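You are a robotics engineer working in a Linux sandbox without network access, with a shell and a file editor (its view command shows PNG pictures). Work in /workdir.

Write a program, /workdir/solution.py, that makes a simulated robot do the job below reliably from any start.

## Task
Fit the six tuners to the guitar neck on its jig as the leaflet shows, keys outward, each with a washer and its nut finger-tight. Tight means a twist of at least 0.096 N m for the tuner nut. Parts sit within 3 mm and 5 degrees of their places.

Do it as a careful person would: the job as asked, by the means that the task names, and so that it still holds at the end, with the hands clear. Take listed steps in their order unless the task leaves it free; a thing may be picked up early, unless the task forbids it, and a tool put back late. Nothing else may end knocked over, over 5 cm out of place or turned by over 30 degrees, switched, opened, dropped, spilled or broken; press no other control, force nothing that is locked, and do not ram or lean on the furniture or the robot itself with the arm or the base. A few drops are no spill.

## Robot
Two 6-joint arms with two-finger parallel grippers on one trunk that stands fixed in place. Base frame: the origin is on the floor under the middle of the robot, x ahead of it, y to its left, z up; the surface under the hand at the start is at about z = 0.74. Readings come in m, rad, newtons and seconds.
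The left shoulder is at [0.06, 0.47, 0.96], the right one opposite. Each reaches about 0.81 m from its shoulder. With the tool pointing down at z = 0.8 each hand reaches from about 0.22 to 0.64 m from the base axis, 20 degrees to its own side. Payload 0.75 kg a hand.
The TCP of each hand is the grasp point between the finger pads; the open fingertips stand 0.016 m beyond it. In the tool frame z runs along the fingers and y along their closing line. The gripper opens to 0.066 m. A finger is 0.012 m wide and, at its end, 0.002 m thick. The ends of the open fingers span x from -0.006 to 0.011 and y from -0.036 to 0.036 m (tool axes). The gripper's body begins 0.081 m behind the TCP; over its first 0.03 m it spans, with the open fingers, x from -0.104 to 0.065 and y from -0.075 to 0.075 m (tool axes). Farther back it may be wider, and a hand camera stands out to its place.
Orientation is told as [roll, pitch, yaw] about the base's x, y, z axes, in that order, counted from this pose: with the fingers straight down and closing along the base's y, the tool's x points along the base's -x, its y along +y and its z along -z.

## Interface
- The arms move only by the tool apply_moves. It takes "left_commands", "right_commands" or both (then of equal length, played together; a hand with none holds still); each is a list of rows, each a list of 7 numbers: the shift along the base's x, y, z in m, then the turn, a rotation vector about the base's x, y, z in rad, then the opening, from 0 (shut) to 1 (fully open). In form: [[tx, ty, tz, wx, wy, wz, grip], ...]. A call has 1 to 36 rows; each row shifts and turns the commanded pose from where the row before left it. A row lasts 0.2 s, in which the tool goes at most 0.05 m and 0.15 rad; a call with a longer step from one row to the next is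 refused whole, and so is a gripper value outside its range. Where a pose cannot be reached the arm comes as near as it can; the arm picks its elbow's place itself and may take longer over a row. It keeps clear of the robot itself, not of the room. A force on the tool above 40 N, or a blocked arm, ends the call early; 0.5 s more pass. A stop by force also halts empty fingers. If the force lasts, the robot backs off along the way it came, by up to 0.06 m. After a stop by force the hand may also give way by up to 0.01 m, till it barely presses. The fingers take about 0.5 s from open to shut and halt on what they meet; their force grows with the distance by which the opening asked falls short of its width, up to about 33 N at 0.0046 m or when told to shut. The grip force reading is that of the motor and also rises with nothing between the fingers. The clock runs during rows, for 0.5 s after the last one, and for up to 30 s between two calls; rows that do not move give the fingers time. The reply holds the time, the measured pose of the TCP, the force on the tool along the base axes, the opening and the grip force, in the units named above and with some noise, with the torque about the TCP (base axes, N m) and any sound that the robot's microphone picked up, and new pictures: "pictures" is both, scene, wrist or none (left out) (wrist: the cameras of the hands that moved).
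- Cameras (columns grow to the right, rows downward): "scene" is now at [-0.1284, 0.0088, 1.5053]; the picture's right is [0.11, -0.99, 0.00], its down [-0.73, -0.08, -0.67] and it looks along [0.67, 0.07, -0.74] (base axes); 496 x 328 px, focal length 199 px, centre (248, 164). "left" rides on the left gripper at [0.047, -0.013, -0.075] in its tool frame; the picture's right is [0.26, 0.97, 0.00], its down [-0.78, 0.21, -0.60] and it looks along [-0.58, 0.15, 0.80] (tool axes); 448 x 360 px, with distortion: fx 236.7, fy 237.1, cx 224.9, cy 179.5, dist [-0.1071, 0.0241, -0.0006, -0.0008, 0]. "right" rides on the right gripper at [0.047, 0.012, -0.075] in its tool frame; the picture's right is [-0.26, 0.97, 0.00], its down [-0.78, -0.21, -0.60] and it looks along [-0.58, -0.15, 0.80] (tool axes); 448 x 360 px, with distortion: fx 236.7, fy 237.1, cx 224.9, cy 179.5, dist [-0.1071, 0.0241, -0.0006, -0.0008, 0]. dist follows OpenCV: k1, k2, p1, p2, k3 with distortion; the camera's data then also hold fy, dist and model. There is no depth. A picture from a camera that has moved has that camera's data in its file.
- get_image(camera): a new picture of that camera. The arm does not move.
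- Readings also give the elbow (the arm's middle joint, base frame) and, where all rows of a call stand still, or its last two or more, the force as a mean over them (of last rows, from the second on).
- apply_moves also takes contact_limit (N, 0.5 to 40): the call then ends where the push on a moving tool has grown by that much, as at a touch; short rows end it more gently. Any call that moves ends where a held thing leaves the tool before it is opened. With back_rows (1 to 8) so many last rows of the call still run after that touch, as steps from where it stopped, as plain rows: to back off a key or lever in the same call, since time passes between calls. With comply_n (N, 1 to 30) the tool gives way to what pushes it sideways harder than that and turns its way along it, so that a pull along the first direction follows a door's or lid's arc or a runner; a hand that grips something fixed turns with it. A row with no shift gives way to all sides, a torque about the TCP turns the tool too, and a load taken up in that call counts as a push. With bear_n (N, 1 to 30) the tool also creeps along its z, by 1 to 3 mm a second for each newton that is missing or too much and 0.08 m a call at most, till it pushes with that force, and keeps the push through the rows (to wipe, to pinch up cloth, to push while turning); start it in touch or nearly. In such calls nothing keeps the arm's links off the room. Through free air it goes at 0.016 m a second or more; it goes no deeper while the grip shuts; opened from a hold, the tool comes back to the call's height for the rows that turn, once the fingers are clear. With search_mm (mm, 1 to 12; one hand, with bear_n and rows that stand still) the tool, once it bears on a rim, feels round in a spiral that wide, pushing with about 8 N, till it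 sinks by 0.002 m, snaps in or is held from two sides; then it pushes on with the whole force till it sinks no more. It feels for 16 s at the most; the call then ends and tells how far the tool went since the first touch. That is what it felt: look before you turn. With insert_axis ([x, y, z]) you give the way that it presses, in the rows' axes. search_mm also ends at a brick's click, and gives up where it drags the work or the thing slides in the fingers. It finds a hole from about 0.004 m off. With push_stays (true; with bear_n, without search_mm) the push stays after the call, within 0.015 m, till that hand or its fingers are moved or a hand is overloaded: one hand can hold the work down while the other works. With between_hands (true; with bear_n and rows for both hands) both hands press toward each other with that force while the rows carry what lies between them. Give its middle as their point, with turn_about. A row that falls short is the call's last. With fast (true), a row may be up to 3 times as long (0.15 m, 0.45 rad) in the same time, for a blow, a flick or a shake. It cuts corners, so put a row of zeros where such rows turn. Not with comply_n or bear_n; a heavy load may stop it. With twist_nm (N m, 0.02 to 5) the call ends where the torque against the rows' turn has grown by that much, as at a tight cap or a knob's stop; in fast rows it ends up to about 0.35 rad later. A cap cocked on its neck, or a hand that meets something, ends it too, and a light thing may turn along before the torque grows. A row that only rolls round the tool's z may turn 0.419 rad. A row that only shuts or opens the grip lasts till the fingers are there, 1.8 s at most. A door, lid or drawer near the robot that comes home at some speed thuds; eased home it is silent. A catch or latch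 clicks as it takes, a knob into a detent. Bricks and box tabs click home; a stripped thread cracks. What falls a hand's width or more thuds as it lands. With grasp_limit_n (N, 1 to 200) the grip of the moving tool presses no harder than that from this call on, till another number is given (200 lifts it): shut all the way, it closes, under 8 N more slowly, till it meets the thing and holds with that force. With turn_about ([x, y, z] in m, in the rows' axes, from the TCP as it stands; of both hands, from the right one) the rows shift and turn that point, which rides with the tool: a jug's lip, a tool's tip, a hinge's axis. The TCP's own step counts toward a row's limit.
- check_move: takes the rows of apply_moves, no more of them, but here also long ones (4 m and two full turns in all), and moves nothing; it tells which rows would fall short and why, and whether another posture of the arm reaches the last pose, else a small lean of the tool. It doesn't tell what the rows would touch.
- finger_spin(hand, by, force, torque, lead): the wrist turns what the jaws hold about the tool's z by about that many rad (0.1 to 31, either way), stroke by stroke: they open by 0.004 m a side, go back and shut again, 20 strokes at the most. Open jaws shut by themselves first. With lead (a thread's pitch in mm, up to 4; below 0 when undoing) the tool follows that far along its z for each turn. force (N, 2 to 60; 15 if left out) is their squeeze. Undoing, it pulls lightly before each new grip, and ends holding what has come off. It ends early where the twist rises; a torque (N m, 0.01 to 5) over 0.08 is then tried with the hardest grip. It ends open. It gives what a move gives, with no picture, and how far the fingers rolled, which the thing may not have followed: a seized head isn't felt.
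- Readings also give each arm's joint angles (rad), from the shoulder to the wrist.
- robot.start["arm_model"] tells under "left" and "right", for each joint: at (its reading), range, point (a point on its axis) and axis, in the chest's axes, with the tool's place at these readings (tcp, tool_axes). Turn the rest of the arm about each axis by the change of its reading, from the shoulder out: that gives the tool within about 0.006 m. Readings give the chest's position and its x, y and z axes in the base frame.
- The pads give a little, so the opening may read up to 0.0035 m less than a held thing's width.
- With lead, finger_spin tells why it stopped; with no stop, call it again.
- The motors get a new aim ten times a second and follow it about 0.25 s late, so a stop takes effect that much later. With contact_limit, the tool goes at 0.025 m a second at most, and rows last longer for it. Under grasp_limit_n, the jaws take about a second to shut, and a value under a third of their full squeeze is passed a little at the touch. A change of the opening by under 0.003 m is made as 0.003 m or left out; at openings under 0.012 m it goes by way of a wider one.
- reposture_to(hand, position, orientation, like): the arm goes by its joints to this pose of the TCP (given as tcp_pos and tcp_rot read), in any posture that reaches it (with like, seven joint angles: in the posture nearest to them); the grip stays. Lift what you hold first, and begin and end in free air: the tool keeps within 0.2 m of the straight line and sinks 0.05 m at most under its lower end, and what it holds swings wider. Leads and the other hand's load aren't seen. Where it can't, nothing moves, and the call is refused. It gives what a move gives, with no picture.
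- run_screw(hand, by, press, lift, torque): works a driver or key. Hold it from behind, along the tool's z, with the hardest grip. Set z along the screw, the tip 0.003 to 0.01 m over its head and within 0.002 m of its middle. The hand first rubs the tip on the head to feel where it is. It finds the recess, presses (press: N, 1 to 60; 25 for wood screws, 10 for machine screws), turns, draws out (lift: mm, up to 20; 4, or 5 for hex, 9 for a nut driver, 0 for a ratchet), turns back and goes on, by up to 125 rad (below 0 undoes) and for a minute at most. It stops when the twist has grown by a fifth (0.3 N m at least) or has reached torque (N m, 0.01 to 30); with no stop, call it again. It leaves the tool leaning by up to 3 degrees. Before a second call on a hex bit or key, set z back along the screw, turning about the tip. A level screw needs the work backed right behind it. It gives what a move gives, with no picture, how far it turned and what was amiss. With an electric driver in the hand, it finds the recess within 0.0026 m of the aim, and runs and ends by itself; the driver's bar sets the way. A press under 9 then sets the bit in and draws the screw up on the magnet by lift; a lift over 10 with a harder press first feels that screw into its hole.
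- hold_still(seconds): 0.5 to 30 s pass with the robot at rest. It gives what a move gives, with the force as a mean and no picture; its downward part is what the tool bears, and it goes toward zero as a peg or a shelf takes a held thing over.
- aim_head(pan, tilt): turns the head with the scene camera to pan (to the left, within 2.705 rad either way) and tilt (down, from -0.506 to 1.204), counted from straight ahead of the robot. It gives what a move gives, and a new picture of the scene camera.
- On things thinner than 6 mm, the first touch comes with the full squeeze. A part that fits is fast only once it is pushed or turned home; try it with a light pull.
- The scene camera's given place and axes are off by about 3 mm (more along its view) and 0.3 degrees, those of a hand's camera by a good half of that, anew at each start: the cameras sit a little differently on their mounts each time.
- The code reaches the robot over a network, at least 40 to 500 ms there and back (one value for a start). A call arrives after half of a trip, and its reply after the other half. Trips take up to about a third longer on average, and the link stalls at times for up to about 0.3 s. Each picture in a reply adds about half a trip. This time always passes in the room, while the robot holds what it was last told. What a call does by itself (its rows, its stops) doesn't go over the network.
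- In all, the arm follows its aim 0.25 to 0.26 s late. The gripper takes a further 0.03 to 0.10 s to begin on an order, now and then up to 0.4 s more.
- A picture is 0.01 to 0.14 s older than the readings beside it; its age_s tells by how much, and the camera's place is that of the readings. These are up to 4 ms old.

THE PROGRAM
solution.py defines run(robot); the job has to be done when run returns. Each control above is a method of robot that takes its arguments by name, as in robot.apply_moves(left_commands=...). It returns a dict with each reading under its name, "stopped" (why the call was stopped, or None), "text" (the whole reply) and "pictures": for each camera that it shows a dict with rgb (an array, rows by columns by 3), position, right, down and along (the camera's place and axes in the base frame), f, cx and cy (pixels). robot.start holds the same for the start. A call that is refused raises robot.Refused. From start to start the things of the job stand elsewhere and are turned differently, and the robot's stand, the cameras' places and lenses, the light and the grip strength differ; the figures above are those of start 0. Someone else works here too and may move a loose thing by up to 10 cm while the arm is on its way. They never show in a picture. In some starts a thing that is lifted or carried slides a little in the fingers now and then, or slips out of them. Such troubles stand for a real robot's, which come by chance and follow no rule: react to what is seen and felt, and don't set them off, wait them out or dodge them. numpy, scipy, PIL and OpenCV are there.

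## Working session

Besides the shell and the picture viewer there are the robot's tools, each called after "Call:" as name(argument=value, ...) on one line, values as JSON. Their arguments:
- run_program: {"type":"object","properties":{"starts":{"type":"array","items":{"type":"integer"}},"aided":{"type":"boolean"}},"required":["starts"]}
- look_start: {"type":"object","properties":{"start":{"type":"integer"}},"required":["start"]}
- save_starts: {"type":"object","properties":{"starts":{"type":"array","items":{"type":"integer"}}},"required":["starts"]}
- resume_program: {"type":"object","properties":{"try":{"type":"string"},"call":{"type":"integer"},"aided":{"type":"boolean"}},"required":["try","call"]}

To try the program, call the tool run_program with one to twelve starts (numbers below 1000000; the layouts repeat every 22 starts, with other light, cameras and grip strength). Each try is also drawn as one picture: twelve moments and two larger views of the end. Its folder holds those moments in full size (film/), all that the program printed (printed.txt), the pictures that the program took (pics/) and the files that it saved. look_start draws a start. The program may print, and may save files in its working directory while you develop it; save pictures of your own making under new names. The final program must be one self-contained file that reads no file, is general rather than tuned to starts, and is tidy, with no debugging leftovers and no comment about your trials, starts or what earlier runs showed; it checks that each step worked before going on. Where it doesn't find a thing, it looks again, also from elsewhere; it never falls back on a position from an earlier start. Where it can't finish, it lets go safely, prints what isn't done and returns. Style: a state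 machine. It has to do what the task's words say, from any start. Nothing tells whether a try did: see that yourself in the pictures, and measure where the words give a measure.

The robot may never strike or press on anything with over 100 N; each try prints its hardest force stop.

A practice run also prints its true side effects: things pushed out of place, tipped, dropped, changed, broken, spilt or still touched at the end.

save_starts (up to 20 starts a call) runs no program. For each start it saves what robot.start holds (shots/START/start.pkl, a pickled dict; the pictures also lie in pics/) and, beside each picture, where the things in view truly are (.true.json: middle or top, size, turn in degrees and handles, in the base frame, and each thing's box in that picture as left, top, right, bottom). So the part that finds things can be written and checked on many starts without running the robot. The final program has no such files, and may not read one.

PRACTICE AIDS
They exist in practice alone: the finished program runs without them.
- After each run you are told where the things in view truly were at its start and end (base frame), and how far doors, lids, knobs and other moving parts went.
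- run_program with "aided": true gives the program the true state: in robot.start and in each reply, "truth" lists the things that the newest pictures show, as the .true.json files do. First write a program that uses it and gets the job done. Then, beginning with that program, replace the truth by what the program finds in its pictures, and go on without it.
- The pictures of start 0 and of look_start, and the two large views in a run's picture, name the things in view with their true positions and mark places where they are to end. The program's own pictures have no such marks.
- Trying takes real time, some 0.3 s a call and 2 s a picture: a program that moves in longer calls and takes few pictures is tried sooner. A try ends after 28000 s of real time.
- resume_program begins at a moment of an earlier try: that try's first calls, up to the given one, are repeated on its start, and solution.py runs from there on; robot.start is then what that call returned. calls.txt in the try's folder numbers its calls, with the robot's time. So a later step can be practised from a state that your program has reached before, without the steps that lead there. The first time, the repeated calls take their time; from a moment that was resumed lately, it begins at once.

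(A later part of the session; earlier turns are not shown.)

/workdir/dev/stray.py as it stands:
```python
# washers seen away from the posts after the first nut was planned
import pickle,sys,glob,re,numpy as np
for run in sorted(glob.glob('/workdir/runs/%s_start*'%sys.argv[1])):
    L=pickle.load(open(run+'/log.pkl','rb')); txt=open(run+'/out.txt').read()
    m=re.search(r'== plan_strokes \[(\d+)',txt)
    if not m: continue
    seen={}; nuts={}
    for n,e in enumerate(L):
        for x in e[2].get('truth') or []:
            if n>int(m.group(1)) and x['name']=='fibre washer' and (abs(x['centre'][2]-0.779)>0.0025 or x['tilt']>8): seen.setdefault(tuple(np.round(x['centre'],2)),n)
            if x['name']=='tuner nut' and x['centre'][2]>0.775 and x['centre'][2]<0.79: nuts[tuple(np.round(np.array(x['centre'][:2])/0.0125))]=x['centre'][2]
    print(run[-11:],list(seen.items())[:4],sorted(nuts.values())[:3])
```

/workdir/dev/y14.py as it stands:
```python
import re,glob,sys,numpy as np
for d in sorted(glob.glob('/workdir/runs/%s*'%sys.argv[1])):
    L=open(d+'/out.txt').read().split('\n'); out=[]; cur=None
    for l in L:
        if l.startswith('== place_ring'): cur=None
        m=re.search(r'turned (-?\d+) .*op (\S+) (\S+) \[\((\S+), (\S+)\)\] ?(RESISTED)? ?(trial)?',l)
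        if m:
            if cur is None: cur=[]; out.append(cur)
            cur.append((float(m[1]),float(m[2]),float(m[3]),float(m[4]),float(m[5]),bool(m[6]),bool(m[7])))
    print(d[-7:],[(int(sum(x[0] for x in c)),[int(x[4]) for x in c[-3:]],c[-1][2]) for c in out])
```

Call:
run_program(starts=[20,21,110,111,112,113,117,119,121,123,126,127], aided=true)

```text
start 20: the program ran to its end; ended at 3303 s after 1795 calls; force stops 0; side effects: none; picture: runs/067_start20/film.png
truly, at the start (base frame, m): guitar neck middle [0.301, 0.278, 0.754], turned -95.0 degrees; tuner middle [0.39, -0.247, 0.762], turned -91.0 degrees; fibre washer middle [0.471, -0.106, 0.761], turned -93.0 degrees; tuner middle [0.541, 0.086, 0.762], turned 35.0 degrees; fibre washer middle [0.505, -0.108, 0.761], turned -93.0 degrees; tuner middle [0.311, -0.177, 0.762], turned -130.0 degrees; fibre washer middle [0.539, -0.11, 0.761], turned -93.0 degrees; tuner middle [0.605, -0.231, 0.762], turned -97.0 degrees; fibre washer middle [0.469, -0.14, 0.761], turned -93.0 degrees; tuner middle [0.233, -0.181, 0.762], turned 178.0 degrees; fibre washer middle [0.503, -0.142, 0.761], turned -93.0 degrees; tuner middle [0.648, -0.04, 0.762], turned -22.0 degrees; fibre washer middle [0.537, -0.144, 0.761], turned -93.0 degrees; tuner nut middle [0.467, -0.174, 0.763], turned -93.0 degrees; tuner nut middle [0.501, -0.176, 0.763], turned -93.0 degrees; tuner nut middle [0.535, -0.178, 0.763], turned -93.0 degrees
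truly, at the end (base frame, m): guitar neck middle [0.443, 0.296, 0.778], turned -90.0 degrees; tuner middle [0.403, 0.066, 0.774], turned -92.0 degrees; fibre washer middle [0.468, 0.103, 0.779], turned -131.0 degrees; tuner middle [0.483, 0.104, 0.774], turned 90.0 degrees; fibre washer middle [0.468, 0.028, 0.779], turned -22.0 degrees; tuner middle [0.482, 0.028, 0.774], turned 89.0 degrees; tuner middle [0.404, 0.104, 0.774], turned -91.0 degrees; fibre washer middle [0.418, 0.103, 0.779], turned -119.0 degrees; tuner middle [0.483, 0.066, 0.774], turned 89.0 degrees; fibre washer middle [0.468, 0.066, 0.779], turned -113.0 degrees; fibre washer middle [0.418, 0.066, 0.779], turned -104.0 degrees; tuner nut middle [0.468, 0.104, 0.783], turned -63.0 degrees; tuner nut middle [0.418, 0.104, 0.783], turned -60.0 degrees; tuner nut middle [0.468, 0.066, 0.783], turned -62.0 degrees; tuner nut middle [0.468, 0.028, 0.783], turned -69.0 degrees

start 21: the program ran to its end; ended at 3443 s after 2073 calls; force stops 0; side effects: none; picture: runs/067_start21/film.png
truly, at the start (base frame, m): guitar neck middle [0.339, 0.352, 0.754], turned -99.0 degrees; tuner middle [0.428, -0.302, 0.762], turned -68.0 degrees; fibre washer middle [0.495, -0.113, 0.761], turned -83.0 degrees; tuner middle [0.682, -0.088, 0.762], turned 93.0 degrees; fibre washer middle [0.529, -0.109, 0.761], turned -83.0 degrees; tuner middle [0.323, -0.228, 0.762], turned 24.0 degrees; fibre washer middle [0.563, -0.105, 0.761], turned -83.0 degrees; tuner middle [0.294, -0.01, 0.762], turned -56.0 degrees; fibre washer middle [0.499, -0.147, 0.761], turned -83.0 degrees; tuner middle [0.397, -0.192, 0.762], turned 52.0 degrees; fibre washer middle [0.533, -0.143, 0.761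], turned -83.0 degrees; tuner middle [0.372, -0.127, 0.762], turned 161.0 degrees; fibre washer middle [0.567, -0.139, 0.761], turned -83.0 degrees; tuner nut middle [0.503, -0.181, 0.763], turned -83.0 degrees; tuner nut middle [0.537, -0.177, 0.763], turned -83.0 degrees; tuner nut middle [0.571, -0.173, 0.763], turned -83.0 degrees
truly, at the end (base frame, m): guitar neck middle [0.493, 0.297, 0.778], turned -90.0 degrees; tuner middle [0.533, 0.027, 0.774], turned 88.0 degrees; fibre washer middle [0.518, 0.104, 0.779], turned -130.0 degrees; tuner middle [0.454, 0.028, 0.774], turned -91.0 degrees; fibre washer middle [0.468, 0.028, 0.779], turned -54.0 degrees; tuner middle [0.453, 0.104, 0.774], turned -91.0 degrees; tuner middle [0.533, 0.103, 0.774], turned 88.0 degrees; fibre washer middle [0.468, 0.066, 0.779], turned -102.0 degrees; tuner middle [0.454, 0.066, 0.774], turned -91.0 degrees; fibre washer middle [0.468, 0.104, 0.779], turned -116.0 degrees; tuner middle [0.532, 0.065, 0.774], turned 88.0 degrees; fibre washer middle [0.518, 0.066, 0.779], turned -115.0 degrees; tuner nut middle [0.468, 0.066, 0.783], turned -41.0 degrees; tuner nut middle [0.468, 0.104, 0.783], turned -130.0 degrees; tuner nut middle [0.518, 0.104, 0.783], turned -121.0 degrees; tuner nut middle [0.468, 0.028, 0.783], turned -84.0 degrees

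start 110: the program ran to its end; ended at 3214 s after 2266 calls; force stops 0; side effects: none; picture: runs/067_start110/film.png
truly, at the start (base frame, m): guitar neck middle [0.379, 0.163, 0.754], turned -88.0 degrees; tuner middle [0.489, -0.468, 0.762], turned -85.0 degrees; fibre washer middle [0.582, -0.269, 0.761], turned -91.0 degrees; tuner middle [0.569, -0.462, 0.762], turned 33.0 degrees; fibre washer middle [0.616, -0.27, 0.761], turned -91.0 degrees; tuner middle [0.502, -0.208, 0.762], turned -17.0 degrees; fibre washer middle [0.65, -0.271, 0.761], turned -91.0 degrees; tuner middle [0.483, -0.285, 0.762], turned 69.0 degrees; fibre washer middle [0.581, -0.303, 0.761], turned -91.0 degrees; tuner middle [0.4, -0.276, 0.762], turned 143.0 degrees; fibre washer middle [0.615, -0.304, 0.761], turned -91.0 degrees; tuner middle [0.72, -0.256, 0.762], turned 58.0 degrees; fibre washer middle [0.649, -0.305, 0.761], turned -91.0 degrees; tuner nut middle [0.58, -0.337, 0.763], turned -91.0 degrees; tuner nut middle [0.614, -0.338, 0.763], turned -91.0 degrees; tuner nut middle [0.648, -0.339, 0.763], turned -91.0 degrees
truly, at the end (base frame, m): guitar neck middle [0.542, 0.146, 0.778], turned -90.0 degrees; peg board middle [0.612, -0.324, 0.752], turned -92.0 degrees

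start 111: the program ran to its end; ended at 4126 s after 2433 calls; force stops 0; side effects: none; picture: runs/067_start111/film.png
truly, at the start (base frame, m): guitar neck middle [0.348, 0.151, 0.754], turned -93.0 degrees; tuner middle [0.695, -0.251, 0.762], turned 125.0 degrees; fibre washer middle [0.533, -0.182, 0.761], turned -91.0 degrees; tuner middle [0.307, -0.289, 0.762], turned 9.0 degrees; fibre washer middle [0.567, -0.183, 0.761], turned -91.0 degrees; tuner middle [0.409, -0.438, 0.762], turned 70.0 degrees; fibre washer middle [0.601, -0.184, 0.761], turned -91.0 degrees; tuner middle [0.365, -0.317, 0.762], turned 168.0 degrees; fibre washer middle [0.532, -0.216, 0.761], turned -91.0 degrees; tuner middle [0.434, -0.366, 0.762], turned -119.0 degrees; fibre washer middle [0.566, -0.217, 0.761], turned -91.0 degrees; tuner middle [0.588, -0.389, 0.762], turned 11.0 degrees; fibre washer middle [0.6, -0.218, 0.761], turned -91.0 degrees; tuner nut middle [0.531, -0.25, 0.763], turned -91.0 degrees; tuner nut middle [0.565, -0.251, 0.763], turned -91.0 degrees; tuner nut middle [0.599, -0.252, 0.763], turned -91.0 degrees
truly, at the end (base frame, m): guitar neck middle [0.494, 0.196, 0.778], turned -90.0 degrees; tuner middle [0.454, -0.072, 0.774], turned -91.0 degrees; fibre washer middle [0.468, 0.004, 0.779], turned -70.0 degrees; tuner middle [0.454, 0.004, 0.774], turned -91.0 degrees; fibre washer middle [0.518, -0.034, 0.779], turned -84.0 degrees; tuner middle [0.454, -0.034, 0.774], turned -91.0 degrees; fibre washer middle [0.517, 0.004, 0.779], turned -11.0 degrees; tuner middle [0.532, 0.004, 0.774], turned 89.0 degrees; fibre washer middle [0.468, -0.034, 0.779], turned -80.0 degrees; tuner middle [0.533, -0.034, 0.774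], turned 90.0 degrees; fibre washer middle [0.518, -0.071, 0.779], turned -96.0 degrees; tuner middle [0.532, -0.072, 0.774], turned 90.0 degrees; tuner nut middle [0.468, -0.034, 0.783], turned -66.0 degrees; tuner nut middle [0.468, 0.004, 0.783], turned -99.0 degrees; tuner nut middle [0.518, 0.004, 0.783], turned -43.0 degrees; tuner nut middle [0.518, -0.072, 0.783], turned -157.0 degrees

start 112: the program ran to its end; ended at 3930 s after 2322 calls; force stops 0; side effects: none; picture: runs/067_start112/film.png
truly, at the start (base frame, m): guitar neck middle [0.283, 0.322, 0.754], turned -92.0 degrees; tuner middle [0.403, -0.177, 0.762], turned 25.0 degrees; fibre washer middle [0.486, -0.032, 0.761], turned -91.0 degrees; tuner middle [0.564, -0.24, 0.762], turned -36.0 degrees; fibre washer middle [0.52, -0.033, 0.761], turned -91.0 degrees; tuner middle [0.282, -0.197, 0.762], turned -92.0 degrees; fibre washer middle [0.554, -0.033, 0.761], turned -91.0 degrees; tuner middle [0.386, -0.044, 0.762], turned -172.0 degrees; fibre washer middle [0.485, -0.066, 0.761], turned -91.0 degrees; tuner middle [0.301, -0.072, 0.762], turned -109.0 degrees; fibre washer middle [0.519, -0.067, 0.761], turned -91.0 degrees; tuner middle [0.681, -0.14, 0.762], turned 30.0 degrees; fibre washer middle [0.553, -0.067, 0.761], turned -91.0 degrees; tuner nut middle [0.485, -0.1, 0.763], turned -91.0 degrees; tuner nut middle [0.519, -0.101, 0.763], turned -91.0 degrees; tuner nut middle [0.553, -0.101, 0.763], turned -91.0 degrees
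truly, at the end (base frame, m): guitar neck middle [0.444, 0.346, 0.778], turned -90.0 degrees; tuner middle [0.482, 0.116, 0.774], turned 88.0 degrees; fibre washer middle [0.469, 0.154, 0.779], turned -173.0 degrees; tuner middle [0.483, 0.077, 0.774], turned 89.0 degrees; fibre washer middle [0.419, 0.154, 0.779], turned 172.0 degrees; tuner middle [0.404, 0.116, 0.774], turned -92.0 degrees; fibre washer middle [0.468, 0.078, 0.779], turned -64.0 degrees; tuner middle [0.483, 0.154, 0.774], turned 88.0 degrees; fibre washer middle [0.468, 0.116, 0.779], turned -152.0 degrees; tuner middle [0.404, 0.154, 0.774], turned -92.0 degrees; fibre washer middle [0.418, 0.116, 0.779], turned -63.0 degrees; tuner nut middle [0.468, 0.154, 0.783], turned -162.0 degrees; tuner nut middle [0.418, 0.116, 0.783], turned -68.0 degrees; tuner nut middle [0.468, 0.078, 0.783], turned -108.0 degrees; tuner nut middle [0.418, 0.154, 0.783], turned -148.0 degrees; tuner nut middle [0.468, 0.116, 0.783], turned -57.0 degrees

start 113: the program ran to its end; ended at 3430 s after 2022 calls; force stops 0; side effects: none; picture: runs/067_start113/film.png
truly, at the start (base frame, m): guitar neck middle [0.329, 0.247, 0.754], turned -87.0 degrees; tuner middle [0.5, -0.215, 0.762], turned -131.0 degrees; fibre washer middle [0.624, -0.213, 0.761], turned -119.0 degrees; tuner middle [0.37, -0.218, 0.762], turned -21.0 degrees; fibre washer middle [0.654, -0.229, 0.761], turned -119.0 degrees; tuner middle [0.341, -0.141, 0.762], turned 159.0 degrees; fibre washer middle [0.683, -0.246, 0.761], turned -119.0 degrees; tuner middle [0.393, -0.29, 0.762], turned -32.0 degrees; fibre washer middle [0.607, -0.243, 0.761], turned -119.0 degrees; tuner middle [0.483, -0.365,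 0.762], turned -168.0 degrees; fibre washer middle [0.637, -0.259, 0.761], turned -119.0 degrees; tuner middle [0.422, -0.395, 0.762], turned -156.0 degrees; fibre washer middle [0.667, -0.276, 0.761], turned -119.0 degrees; tuner nut middle [0.591, -0.272, 0.763], turned -119.0 degrees; tuner nut middle [0.621, -0.289, 0.763], turned -119.0 degrees; tuner nut middle [0.65, -0.305, 0.763], turned -119.0 degrees
truly, at the end (base frame, m): guitar neck middle [0.493, 0.197, 0.778], turned -90.0 degrees; tuner middle [0.454, -0.072, 0.774], turned -90.0 degrees; fibre washer middle [0.469, -0.034, 0.779], turned -67.0 degrees; tuner middle [0.454, 0.004, 0.774], turned -91.0 degrees; fibre washer middle [0.518, -0.034, 0.779], turned -99.0 degrees; tuner middle [0.532, 0.004, 0.774], turned 89.0 degrees; fibre washer middle [0.518, 0.004, 0.779], turned -50.0 degrees; tuner middle [0.454, -0.034, 0.774], turned -91.0 degrees; tuner middle [0.533, -0.072, 0.774], turned 89.0 degrees; fibre washer middle [0.518, -0.072, 0.779], turned -98.0 degrees; tuner middle [0.533, -0.034, 0.774], turned 89.0 degrees; fibre washer middle [0.468, 0.004, 0.779], turned -2.0 degrees; tuner nut middle [0.468, -0.034, 0.783], turned -135.0 degrees; tuner nut middle [0.518, 0.004, 0.783], turned -41.0 degrees; tuner nut middle [0.518, -0.072, 0.783], turned -131.0 degrees; tuner nut middle [0.518, -0.034, 0.783], turned -93.0 degrees

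start 117: the program ran to its end; ended at 2697 s after 1462 calls; force stops 0; side effects: none; picture: runs/067_start117/film.png
truly, at the start (base frame, m): guitar neck middle [0.248, 0.327, 0.754], turned -87.0 degrees; tuner middle [0.549, -0.098, 0.762], turned -51.0 degrees; fibre washer middle [0.427, -0.203, 0.761], turned -97.0 degrees; tuner middle [0.401, -0.385, 0.762], turned 83.0 degrees; fibre washer middle [0.461, -0.207, 0.761], turned -97.0 degrees; tuner middle [0.337, -0.317, 0.762], turned -59.0 degrees; fibre washer middle [0.495, -0.211, 0.761], turned -97.0 degrees; tuner middle [0.335, -0.177, 0.762], turned 41.0 degrees; fibre washer middle [0.423, -0.237, 0.761], turned -97.0 degrees; tuner middle [0.64, -0.169, 0.762], turned 9.0 degrees; fibre washer middle [0.457, -0.241, 0.761], turned -97.0 degrees; tuner middle [0.282, -0.406, 0.762], turned -30.0 degrees; fibre washer middle [0.491, -0.245, 0.761], turned -97.0 degrees; tuner nut middle [0.419, -0.271, 0.763], turned -97.0 degrees; tuner nut middle [0.453, -0.275, 0.763], turned -97.0 degrees; tuner nut middle [0.487, -0.279, 0.763], turned -97.0 degrees
truly, at the end (base frame, m): guitar neck middle [0.392, 0.197, 0.778], turned -90.0 degrees; tuner middle [0.354, -0.034, 0.774], turned -91.0 degrees; fibre washer middle [0.368, 0.004, 0.779], turned 137.0 degrees; tuner middle [0.433, -0.034, 0.774], turned 90.0 degrees; fibre washer middle [0.418, -0.072, 0.779], turned 125.0 degrees; tuner middle [0.354, 0.004, 0.774], turned -92.0 degrees; fibre washer middle [0.418, -0.034, 0.779], turned 141.0 degrees; tuner middle [0.433, -0.073, 0.774], turned 88.0 degrees; fibre washer middle [0.368, -0.034, 0.779], turned 150.0 degrees; tuner nut middle [0.418, -0.072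, 0.783], turned 90.0 degrees; tuner nut middle [0.368, -0.034, 0.783], turned -1.0 degrees; tuner nut middle [0.368, 0.004, 0.783], turned 154.0 degrees; peg board middle [0.451, -0.26, 0.752], turned -96.0 degrees; tail block middle [0.358, 0.895, 0.76], turned 0.0 degrees; neck block middle [0.458, 0.89, 0.76], turned 0.0 degrees

start 119: the program ran to its end; ended at 2374 s after 1312 calls; force stops 0; side effects: none; picture: runs/067_start119/film.png
truly, at the start (base frame, m): guitar neck middle [0.304, 0.206, 0.754], turned -92.0 degrees; tuner middle [0.328, -0.352, 0.762], turned -112.0 degrees; fibre washer middle [0.543, -0.282, 0.761], turned -101.0 degrees; tuner middle [0.604, -0.48, 0.762], turned -106.0 degrees; fibre washer middle [0.577, -0.288, 0.761], turned -101.0 degrees; tuner middle [0.293, -0.224, 0.762], turned -79.0 degrees; fibre washer middle [0.61, -0.295, 0.761], turned -101.0 degrees; tuner middle [0.564, 0.028, 0.762], turned 19.0 degrees; fibre washer middle [0.537, -0.315, 0.761], turned -101.0 degrees; tuner middle [0.587, -0.088, 0.762], turned 60.0 degrees; fibre washer middle [0.57, -0.322, 0.761], turned -101.0 degrees; tuner middle [0.395, -0.41, 0.762], turned -143.0 degrees; fibre washer middle [0.604, -0.328, 0.761], turned -101.0 degrees; tuner nut middle [0.53, -0.348, 0.763], turned -101.0 degrees; tuner nut middle [0.564, -0.355, 0.763], turned -101.0 degrees; tuner nut middle [0.597, -0.361, 0.763], turned -101.0 degrees
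truly, at the end (base frame, m): guitar neck middle [0.442, 0.147, 0.778], turned -90.0 degrees; tuner middle [0.482, -0.122, 0.774], turned 90.0 degrees; tuner middle [0.404, -0.046, 0.774], turned -90.0 degrees; tuner middle [0.404, -0.122, 0.774], turned -92.0 degrees; tuner middle [0.403, -0.084, 0.774], turned -90.0 degrees; tuner middle [0.482, -0.047, 0.774], turned 89.0 degrees; peg board middle [0.563, -0.337, 0.752], turned -102.0 degrees; tail block middle [0.408, 0.845, 0.76], turned 0.0 degrees; short brace middle [0.358, 0.888, 0.745], turned 0.0 degrees

start 121: the program ran to its end; ended at 3087 s after 1646 calls; force stops 1, the hardest at 40 N; side effects: none; picture: runs/067_start121/film.png
truly, at the start (base frame, m): guitar neck middle [0.245, 0.094, 0.754], turned -98.0 degrees; tuner middle [0.335, -0.426, 0.762], turned 178.0 degrees; fibre washer middle [0.429, -0.201, 0.761], turned -90.0 degrees; tuner middle [0.551, -0.128, 0.762], turned -134.0 degrees; fibre washer middle [0.463, -0.201, 0.761], turned -90.0 degrees; tuner middle [0.363, -0.215, 0.762], turned 15.0 degrees; tuner middle [0.673, -0.192, 0.762], turned -118.0 degrees; fibre washer middle [0.429, -0.235, 0.761], turned -90.0 degrees; tuner middle [0.565, -0.288, 0.762], turned 39.0 degrees; fibre washer middle [0.463, -0.235, 0.761], turned -90.0 degrees; tuner middle [0.322, -0.356, 0.762], turned -79.0 degrees; fibre washer middle [0.497, -0.235, 0.761], turned -90.0 degrees; tuner nut middle [0.429, -0.269, 0.763], turned -90.0 degrees; tuner nut middle [0.463, -0.269, 0.763], turned -90.0 degrees; tuner nut middle [0.497, -0.269, 0.763], turned -90.0 degrees; tuner nut middle [0.429, -0.303, 0.763], turned -90.0 degrees
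truly, at the end (base frame, m): guitar neck middle [0.394, 0.197, 0.778], turned -90.0 degrees; tuner middle [0.432, 0.004, 0.774], turned 90.0 degrees; fibre washer middle [0.368, 0.004, 0.779], turned 65.0 degrees; tuner middle [0.354, -0.034, 0.774], turned -90.0 degrees; fibre washer middle [0.368, -0.072, 0.779], turned 170.0 degrees; tuner middle [0.353, 0.004, 0.774], turned -91.0 degrees; fibre washer middle [0.368, -0.033, 0.779], turned 155.0 degrees; tuner middle [0.354, -0.072, 0.774], turned -90.0 degrees; fibre washer middle [0.418, -0.034, 0.779], turned 143.0 degrees; tuner middle [0.432, -0.034, 0.774], turned 89.0 degrees; fibre washer middle [0.418, 0.004, 0.779], turned 129.0 degrees; tuner middle [0.433, -0.072, 0.774], turned 90.0 degrees; fibre washer middle [0.418, -0.072, 0.779], turned 117.0 degrees; tuner nut middle [0.418, 0.004, 0.783], turned 144.0 degrees; tuner nut middle [0.418, -0.072, 0.783], turned 157.0 degrees; tuner nut middle [0.368, -0.034, 0.783], turned 168.0 degrees

start 123: the program ran to its end; ended at 1227 s after 687 calls; force stops 0; side effects: none; picture: runs/067_start123/film.png
truly, at the start (base frame, m): guitar neck middle [0.374, 0.273, 0.754], turned -89.0 degrees; tuner middle [0.448, -0.324, 0.762], turned 145.0 degrees; fibre washer middle [0.543, -0.132, 0.761], turned -106.0 degrees; tuner middle [0.356, -0.085, 0.762], turned 128.0 degrees; fibre washer middle [0.576, -0.141, 0.761], turned -106.0 degrees; tuner middle [0.381, -0.15, 0.762], turned 68.0 degrees; fibre washer middle [0.609, -0.151, 0.761], turned -106.0 degrees; tuner middle [0.45, 0.142, 0.762], turned 178.0 degrees; fibre washer middle [0.534, -0.164, 0.761], turned -106.0 degrees; tuner middle [0.627, 0.165,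 0.762], turned -152.0 degrees; fibre washer middle [0.566, -0.174, 0.761], turned -106.0 degrees; tuner middle [0.653, -0.324, 0.762], turned -23.0 degrees; fibre washer middle [0.599, -0.183, 0.761], turned -106.0 degrees; tuner nut middle [0.524, -0.197, 0.763], turned -106.0 degrees; tuner nut middle [0.557, -0.207, 0.763], turned -106.0 degrees; tuner nut middle [0.59, -0.216, 0.763], turned -106.0 degrees
truly, at the end (base frame, m): guitar neck middle [0.374, 0.273, 0.754], turned -89.0 degrees; tuner middle [0.503, 0.054, 0.774], turned -90.0 degrees; tuner middle [0.583, -0.022, 0.774], turned 91.0 degrees; tuner middle [0.582, 0.054, 0.774], turned 90.0 degrees; tuner middle [0.599, 0.136, 0.751], turned 11.0 degrees; tuner middle [0.504, 0.016, 0.774], turned -90.0 degrees; fibre washer middle [0.599, -0.183, 0.761], turned -106.0 degrees; tuner nut middle [0.59, -0.216, 0.763], turned -106.0 degrees; tuner nut middle [0.58, -0.249, 0.763], turned -106.0 degrees

start 126: the program ran to its end; ended at 3597 s after 2292 calls; force stops 0; side effects: none; picture: runs/067_start126/film.png
truly, at the start (base frame, m): guitar neck middle [0.346, 0.233, 0.754], turned -94.0 degrees; tuner middle [0.617, 0.016, 0.762], turned 4.0 degrees; fibre washer middle [0.587, -0.229, 0.761], turned -102.0 degrees; tuner middle [0.443, -0.303, 0.762], turned -16.0 degrees; fibre washer middle [0.62, -0.236, 0.761], turned -102.0 degrees; tuner middle [0.392, -0.331, 0.762], turned 8.0 degrees; fibre washer middle [0.653, -0.243, 0.761], turned -102.0 degrees; tuner middle [0.364, -0.169, 0.762], turned -151.0 degrees; fibre washer middle [0.58, -0.262, 0.761], turned -102.0 degrees; tuner middle [0.424, -0.244, 0.762], turned -73.0 degrees; fibre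 washer middle [0.613, -0.269, 0.761], turned -102.0 degrees; tuner middle [0.609, -0.101, 0.762], turned -40.0 degrees; fibre washer middle [0.646, -0.276, 0.761], turned -102.0 degrees; tuner nut middle [0.573, -0.295, 0.763], turned -102.0 degrees; tuner nut middle [0.606, -0.302, 0.763], turned -102.0 degrees; tuner nut middle [0.64, -0.309, 0.763], turned -102.0 degrees
truly, at the end (base frame, m): guitar neck middle [0.492, 0.196, 0.778], turned -90.0 degrees; tuner middle [0.454, -0.072, 0.774], turned -90.0 degrees; fibre washer middle [0.468, -0.072, 0.779], turned -87.0 degrees; tuner middle [0.532, 0.004, 0.774], turned 89.0 degrees; fibre washer middle [0.468, 0.004, 0.779], turned -48.0 degrees; tuner middle [0.454, 0.004, 0.774], turned -92.0 degrees; fibre washer middle [0.518, 0.004, 0.779], turned -15.0 degrees; tuner middle [0.532, -0.035, 0.774], turned 88.0 degrees; fibre washer middle [0.469, -0.034, 0.779], turned -62.0 degrees; tuner middle [0.532, -0.073, 0.774], turned 88.0 degrees; fibre washer middle [0.518, -0.072, 0.779], turned -89.0 degrees; tuner middle [0.454, -0.034, 0.774], turned -91.0 degrees; fibre washer middle [0.518, -0.034, 0.779], turned -136.0 degrees; tuner nut middle [0.468, -0.072, 0.783], turned -171.0 degrees; tuner nut middle [0.468, -0.034, 0.783], turned -161.0 degrees; tuner nut middle [0.518, 0.004, 0.783], turned -54.0 degrees

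start 127: the program ran to its end; ended at 2653 s after 1502 calls; force stops 0; side effects: none; picture: runs/067_start127/film.png
truly, at the start (base frame, m): guitar neck middle [0.255, 0.304, 0.754], turned -92.0 degrees; tuner middle [0.229, -0.091, 0.762], turned -24.0 degrees; fibre washer middle [0.492, -0.133, 0.761], turned -107.0 degrees; tuner middle [0.319, -0.246, 0.762], turned -74.0 degrees; fibre washer middle [0.524, -0.143, 0.761], turned -107.0 degrees; tuner middle [0.282, -0.391, 0.762], turned -139.0 degrees; fibre washer middle [0.557, -0.153, 0.761], turned -107.0 degrees; tuner middle [0.325, -0.31, 0.762], turned 79.0 degrees; fibre washer middle [0.482, -0.165, 0.761], turned -107.0 degrees; tuner middle [0.55, -0.017, 0.762], turned -45.0 degrees; fibre washer middle [0.514, -0.175, 0.761], turned -107.0 degrees; tuner middle [0.311, -0.136, 0.762], turned 121.0 degrees; fibre washer middle [0.547, -0.185, 0.761], turned -107.0 degrees; tuner nut middle [0.472, -0.198, 0.763], turned -107.0 degrees; tuner nut middle [0.504, -0.208, 0.763], turned -107.0 degrees; tuner nut middle [0.537, -0.218, 0.763], turned -107.0 degrees
truly, at the end (base frame, m): guitar neck middle [0.392, 0.247, 0.778], turned -90.0 degrees; fibre washer middle [0.418, -0.022, 0.779], turned -85.0 degrees; tuner middle [0.433, 0.053, 0.774], turned 88.0 degrees; fibre washer middle [0.418, 0.016, 0.779], turned -82.0 degrees; tuner middle [0.432, 0.015, 0.774], turned 89.0 degrees; fibre washer middle [0.418, 0.054, 0.779], turned -81.0 degrees; tuner middle [0.432, -0.023, 0.774], turned 88.0 degrees; fibre washer middle [0.368, 0.054, 0.779], turned -69.0 degrees; tuner middle [0.354, 0.054, 0.774], turned -91.0 degrees; fibre washer middle [0.368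, 0.016, 0.779], turned -74.0 degrees; tuner nut middle [0.418, -0.022, 0.783], turned -134.0 degrees; tuner nut middle [0.368, 0.016, 0.783], turned -118.0 degrees; tuner nut middle [0.418, 0.016, 0.783], turned 138.0 degrees; tuner nut middle [0.418, 0.054, 0.783], turned 66.0 degrees; tuner nut middle [0.368, 0.054, 0.783], turned 78.0 degrees; peg board middle [0.501, -0.195, 0.752], turned -105.0 degrees
```

```bash
cd /workdir/runs; for d in 067_start*; do echo "== $d $(wc -l < $d/out.txt)"; grep -h "Not finished\|Not done\|TROUBLE\|Traceback" $d/out.txt | cut -c1-170 | head -8; done
```

```text
== 067_start110 1265
== 067_start111 1174
Not done: a nut has gone down too far, so its washer is missing.
== 067_start112 1039
!! TROUBLE Lost a part slipped out of the fingers 678
== 067_start113 1070
== 067_start117 761
== 067_start119 748
== 067_start121 958
!! TROUBLE Trouble the hand met something 296
!! TROUBLE Trouble the headstock is out of sight 332
!! TROUBLE Trouble the hand met something 335
== 067_start123 292
!! TROUBLE Lost a part slipped out of the fingers 142
!! TROUBLE Trouble no tuner can be reached 148
!! TROUBLE Trouble no tuner can be reached 577
!! TROUBLE Trouble no tuner can be reached 633
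Not finished: a tuner is lost, and look_again was tried too often. Still to be done: 1 tuners into their pockets, the neck onto them, 6 washers, 6 nuts.
== 067_start126 1213
== 067_start127 766
== 067_start20 785
== 067_start21 1136
!! TROUBLE Lost a part slipped out of the fingers 654
```

```bash
cd /workdir/dev; python3 stray.py 067 2>&1 | cut -c1-200 | head -30; head -30 /tmp/top.txt | cut -c1-120
```

```text
67_start110 [((np.float64(0.57), np.float64(-0.08), np.float64(0.78)), 706)] [0.783, 0.783, 0.783]
67_start111 [] [0.783, 0.783, 0.783]
67_start112 [] [0.781, 0.781, 0.783]
67_start113 [] [0.783, 0.783, 0.783]
67_start117 [] [0.783, 0.783, 0.783]
67_start119 [] [0.783, 0.783, 0.783]
67_start121 [] [0.783, 0.783, 0.783]
67_start126 [] [0.783, 0.783, 0.783]
67_start127 [] [0.783, 0.783, 0.783]
067_start20 [] [0.783, 0.783, 0.783]
067_start21 [((np.float64(0.52), np.float64(0.03), np.float64(0.78)), 864)] [0.783, 0.783, 0.783]
COMMAND:%CPU python3.13:59.0 python3.13:19.7 python3.13:19.7 python3.13:19.7 python3.13:19.7 
COMMAND:%CPU python3.13:28.3 python3.13:28.3 python3.13:28.3 python3.13:20.2 python3.13:20.2 
COMMAND:%CPU python3.13:79.0 python3.13:29.1 python3.13:29.1 process_a+:4.2 python3.13:4.2 
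COMMAND:%CPU python3.13:34.4 python3.13:4.9 python3.13:4.9 python3.13:4.9 python3.13:4.9 
COMMAND:%CPU python3.13:34.2 python3.13:30.4 python3.13:30.4 python3.13:30.4 python3.13:19.0 
COMMAND:%CPU python3.13:59.7 python3.13:51.1 python3.13:21.3 process_a+:4.3 kdamond.0:4.3 
COMMAND:%CPU python3.13:39.3 process_a+:9.8 python3.13:9.8 kdamond.0:4.9 python3.13:4.9 
COMMAND:%CPU python3.13:70.3 python3.13:18.8 python3.13:4.7 kdamond.0:4.7 bash:4.7 
COMMAND:%CPU python3.13:46.1 python3.13:46.1 python3.13:32.2 python3.13:32.2 python3.13:32.2 
COMMAND:%CPU python3.13:99.0 kdamond.0:5.0 process_a+:0.0 kthreadd:0.0 pool_work+:0.0 
COMMAND:%CPU python3.13:98.3 python3.13:9.8 kdamond.0:4.9 process_a+:0.0 kthreadd:0.0 
COMMAND:%CPU python3.13:4.9 python3.13:4.9 process_a+:0.0 kthreadd:0.0 pool_work+:0.0 
COMMAND:%CPU python3.13:69.0 process_a+:4.9 kdamond.0:4.9 python3.13:4.9 python3.13:4.9 
COMMAND:%CPU python3.13:98.7 python3.13:4.9 process_a+:0.0 kthreadd:0.0 pool_work+:0.0 
COMMAND:%CPU process_a+:0.0 kthreadd:0.0 pool_work+:0.0 kworker/R+:0.0 kworker/R+:0.0 
COMMAND:%CPU python3.13:4.9 python3.13:4.9 python3.13:4.9 process_a+:0.0 kthreadd:0.0 
COMMAND:%CPU python3.13:4.9 python3.13:4.9 process_a+:0.0 kthreadd:0.0 pool_work+:0.0 
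COMMAND:%CPU python3.13:84.1 process_a+:4.9 python3.13:4.9 kthreadd:0.0 pool_work+:0.0 
COMMAND:%CPU kdamond.0:4.9 process_a+:0.0 kthreadd:0.0 pool_work+:0.0 kworker/R+:0.0 
COMMAND:%CPU process_a+:0.0 kthreadd:0.0 pool_work+:0.0 kworker/R+:0.0 kworker/R+:0.0 
COMMAND:%CPU process_a+:4.9 kthreadd:0.0 pool_work+:0.0 kworker/R+:0.0 kworker/R+:0.0 
COMMAND:%CPU python3.13:4.9 python3.13:4.9 process_a+:0.0 kthreadd:0.0 pool_work+:0.0 
COMMAND:%CPU process_a+:4.9 python3.13:4.9 python3.13:4.9 kthreadd:0.0 pool_work+:0.0 
COMMAND:%CPU process_a+:4.9 kdamond.0:4.9 python3.13:4.9 kthreadd:0.0 pool_work+:0.0 
COMMAND:%CPU python3.13:4.9 python3.13:4.9 python3.13:4.9 process_a+:0.0 kthreadd:0.0 
COMMAND:%CPU python3.13:77.0 python3.13:9.6 rcu_preem+:4.8 python3.13:4.8 python3.13:4.8 
COMMAND:%CPU python3.13:4.9 python3.13:4.9 process_a+:0.0 kthreadd:0.0 pool_work+:0.0 
COMMAND:%CPU kdamond.0:4.9 process_a+:0.0 kthreadd:0.0 pool_work+:0.0 kworker/R+:0.0 
COMMAND:%CPU python3.13:4.9 python3.13:4.9 python3.13:4.9 process_a+:0.0 kthreadd:0.0 
COMMAND:%CPU process_a+:9.8 python3.13:4.9 python3.13:4.9 python3.13:4.9 kworker/0+:4.9 
```

```bash
cd /workdir/dev; cat stray.py | head -30; python3 y14.py 067 2>&1 | cut -c1-220 | head -30; tail -5 ../runs/067_start111/out.txt | cut -c1-200; tail -3 ../runs/067_start110/out.txt | cut -c1-200;  tail -3 ../runs/067_start119/out.txt | cut -c1-200
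```

```text
# washers seen away from the posts after the first nut was planned
import pickle,sys,glob,re,numpy as np
for run in sorted(glob.glob('/workdir/runs/%s_start*'%sys.argv[1])):
    L=pickle.load(open(run+'/log.pkl','rb')); txt=open(run+'/out.txt').read()
    m=re.search(r'== plan_strokes \[(\d+)',txt)
    if not m: continue
    seen={}; nuts={}
    for n,e in enumerate(L):
        for x in e[2].get('truth') or []:
            if n>int(m.group(1)) and x['name']=='fibre washer' and (abs(x['centre'][2]-0.779)>0.0025 or x['tilt']>8): seen.setdefault(tuple(np.round(x['centre'],2)),n)
            if x['name']=='tuner nut' and x['centre'][2]>0.775 and x['centre'][2]<0.79: nuts[tuple(np.round(np.array(x['centre'][:2])/0.0125))]=x['centre'][2]
    print(run[-11:],list(seen.items())[:4],sorted(nuts.values())[:3])
tart110 [(2201, [31, -77, -80], -0.15), (2243, [-95, -96, -96], -0.11), (2261, [-55, -57, -65], -0.06), (2304, [-85, -85, -85], -0.01), (23, [-72, -76], -0.11), (2270, [-111, -112, -113], -0.04)]
tart111 [(2226, [-79, -175, -177], -0.12), (2200, [-44, -65, -67], -0.12), (2203, [-110, -154, -158], -0.08), (2360, [-98, -98, -100], -0.19), (2228, [-35, -38, -43], -0.15)]
tart112 [(2218, [-149, -150, -150], -0.06), (2220, [10, -109, -109], -0.01), (2200, [-20, -68, -69], 0.05), (2185, [-140, -162, -162], -0.13)]
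tart113 [(2317, [-20, 126, 125], -0.08), (2323, [-135, -137, -139], -0.04), (2185, [-112, -130, -132], -0.08), (2197, [-25, -143, -160], 0.27), (2197, [11, -37, -41], -0.17)]
tart117 [(2240, [5, 0, -2], 0.3), (2236, [176, 90, 89], -0.01), (2227, [-119, 154, 153], -0.03), (2214, [-139, 94, 94], -0.04), (2225, [136, 71, 69], -0.08)]
tart119 [(2234, [-119, -179, -179], 0.01), (2198, [76, 58, 51], -0.08), (2203, [0, -81, -83], -0.04), (2169, [-168, -178, 178], -0.08), (2, [90], -0.2), (2202, [-49, -103, -103], -0.06)]
tart121 [(2186, [16, -8, -11], -0.01), (2183, [179, 168, 167], -0.13), (2208, [66, 24, 24], -0.02), (2211, [158, 157, 156], -0.1), (2214, [-134, 88, 87], 0.0), (2210, [-150, 145, 144], -0.02)]
tart123 []
tart126 [(2231, [-172, -173, -173], -0.04), (2221, [-159, -160, -162], 0.43), (2203, [-50, -102, -103], -0.12), (2214, [-96, -97, -98], 0.21), (2207, [95, -26, -97], 0.29), (2425, [-53, -54, -54], 0.0)]
tart127 [(2207, [-19, -131, -135], -0.02), (2216, [-54, -117, -120], -0.06), (2193, [121, 105, 102], -0.11), (5, [137], -0.03), (2196, [16, 136, 86], 0.31)]
start20 [(2220, [-55, -161, -162], -0.15), (2260, [-62, -69, -70], 0.01), (2210, [-34, -103, -105], -0.16), (2221, [71, -61, -63], -0.27), (2222, [-19, -59, -61], -0.23), (2237, [30, -63, -63], -0.09)]
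start21 [(2227, [-24, -84, -89], -0.12), (2227, [66, -47, -47], 0.0), (2324, [-24, -25, -25], -0.01), (2201, [-99, -128, -131], -0.11), (2205, [46, -74, -119], 0.21)]
== check_nut [2431]
  posts 98 0.61 [ 0.21  0.32 -0.25]
nut 55 0.83 [-0.08  0.01 34.33] 3 expected 33.9 [([0.518, 0.004, 0.783], 0)]
== next_step [2432]
== finish [2432]
nut 61 0.9 [-0.2  -0.17 34.34] 3 expected 33.9 [([0.568, -0.046, 0.783], 0)]
== next_step [2265]
== finish [2265]
nut 58 0.91 [ 0.11 -0.41 34.26] 4 expected 34.1 [([0.468, -0.046, 0.783], 0)]
== next_step [1311]
== finish [1311]
```

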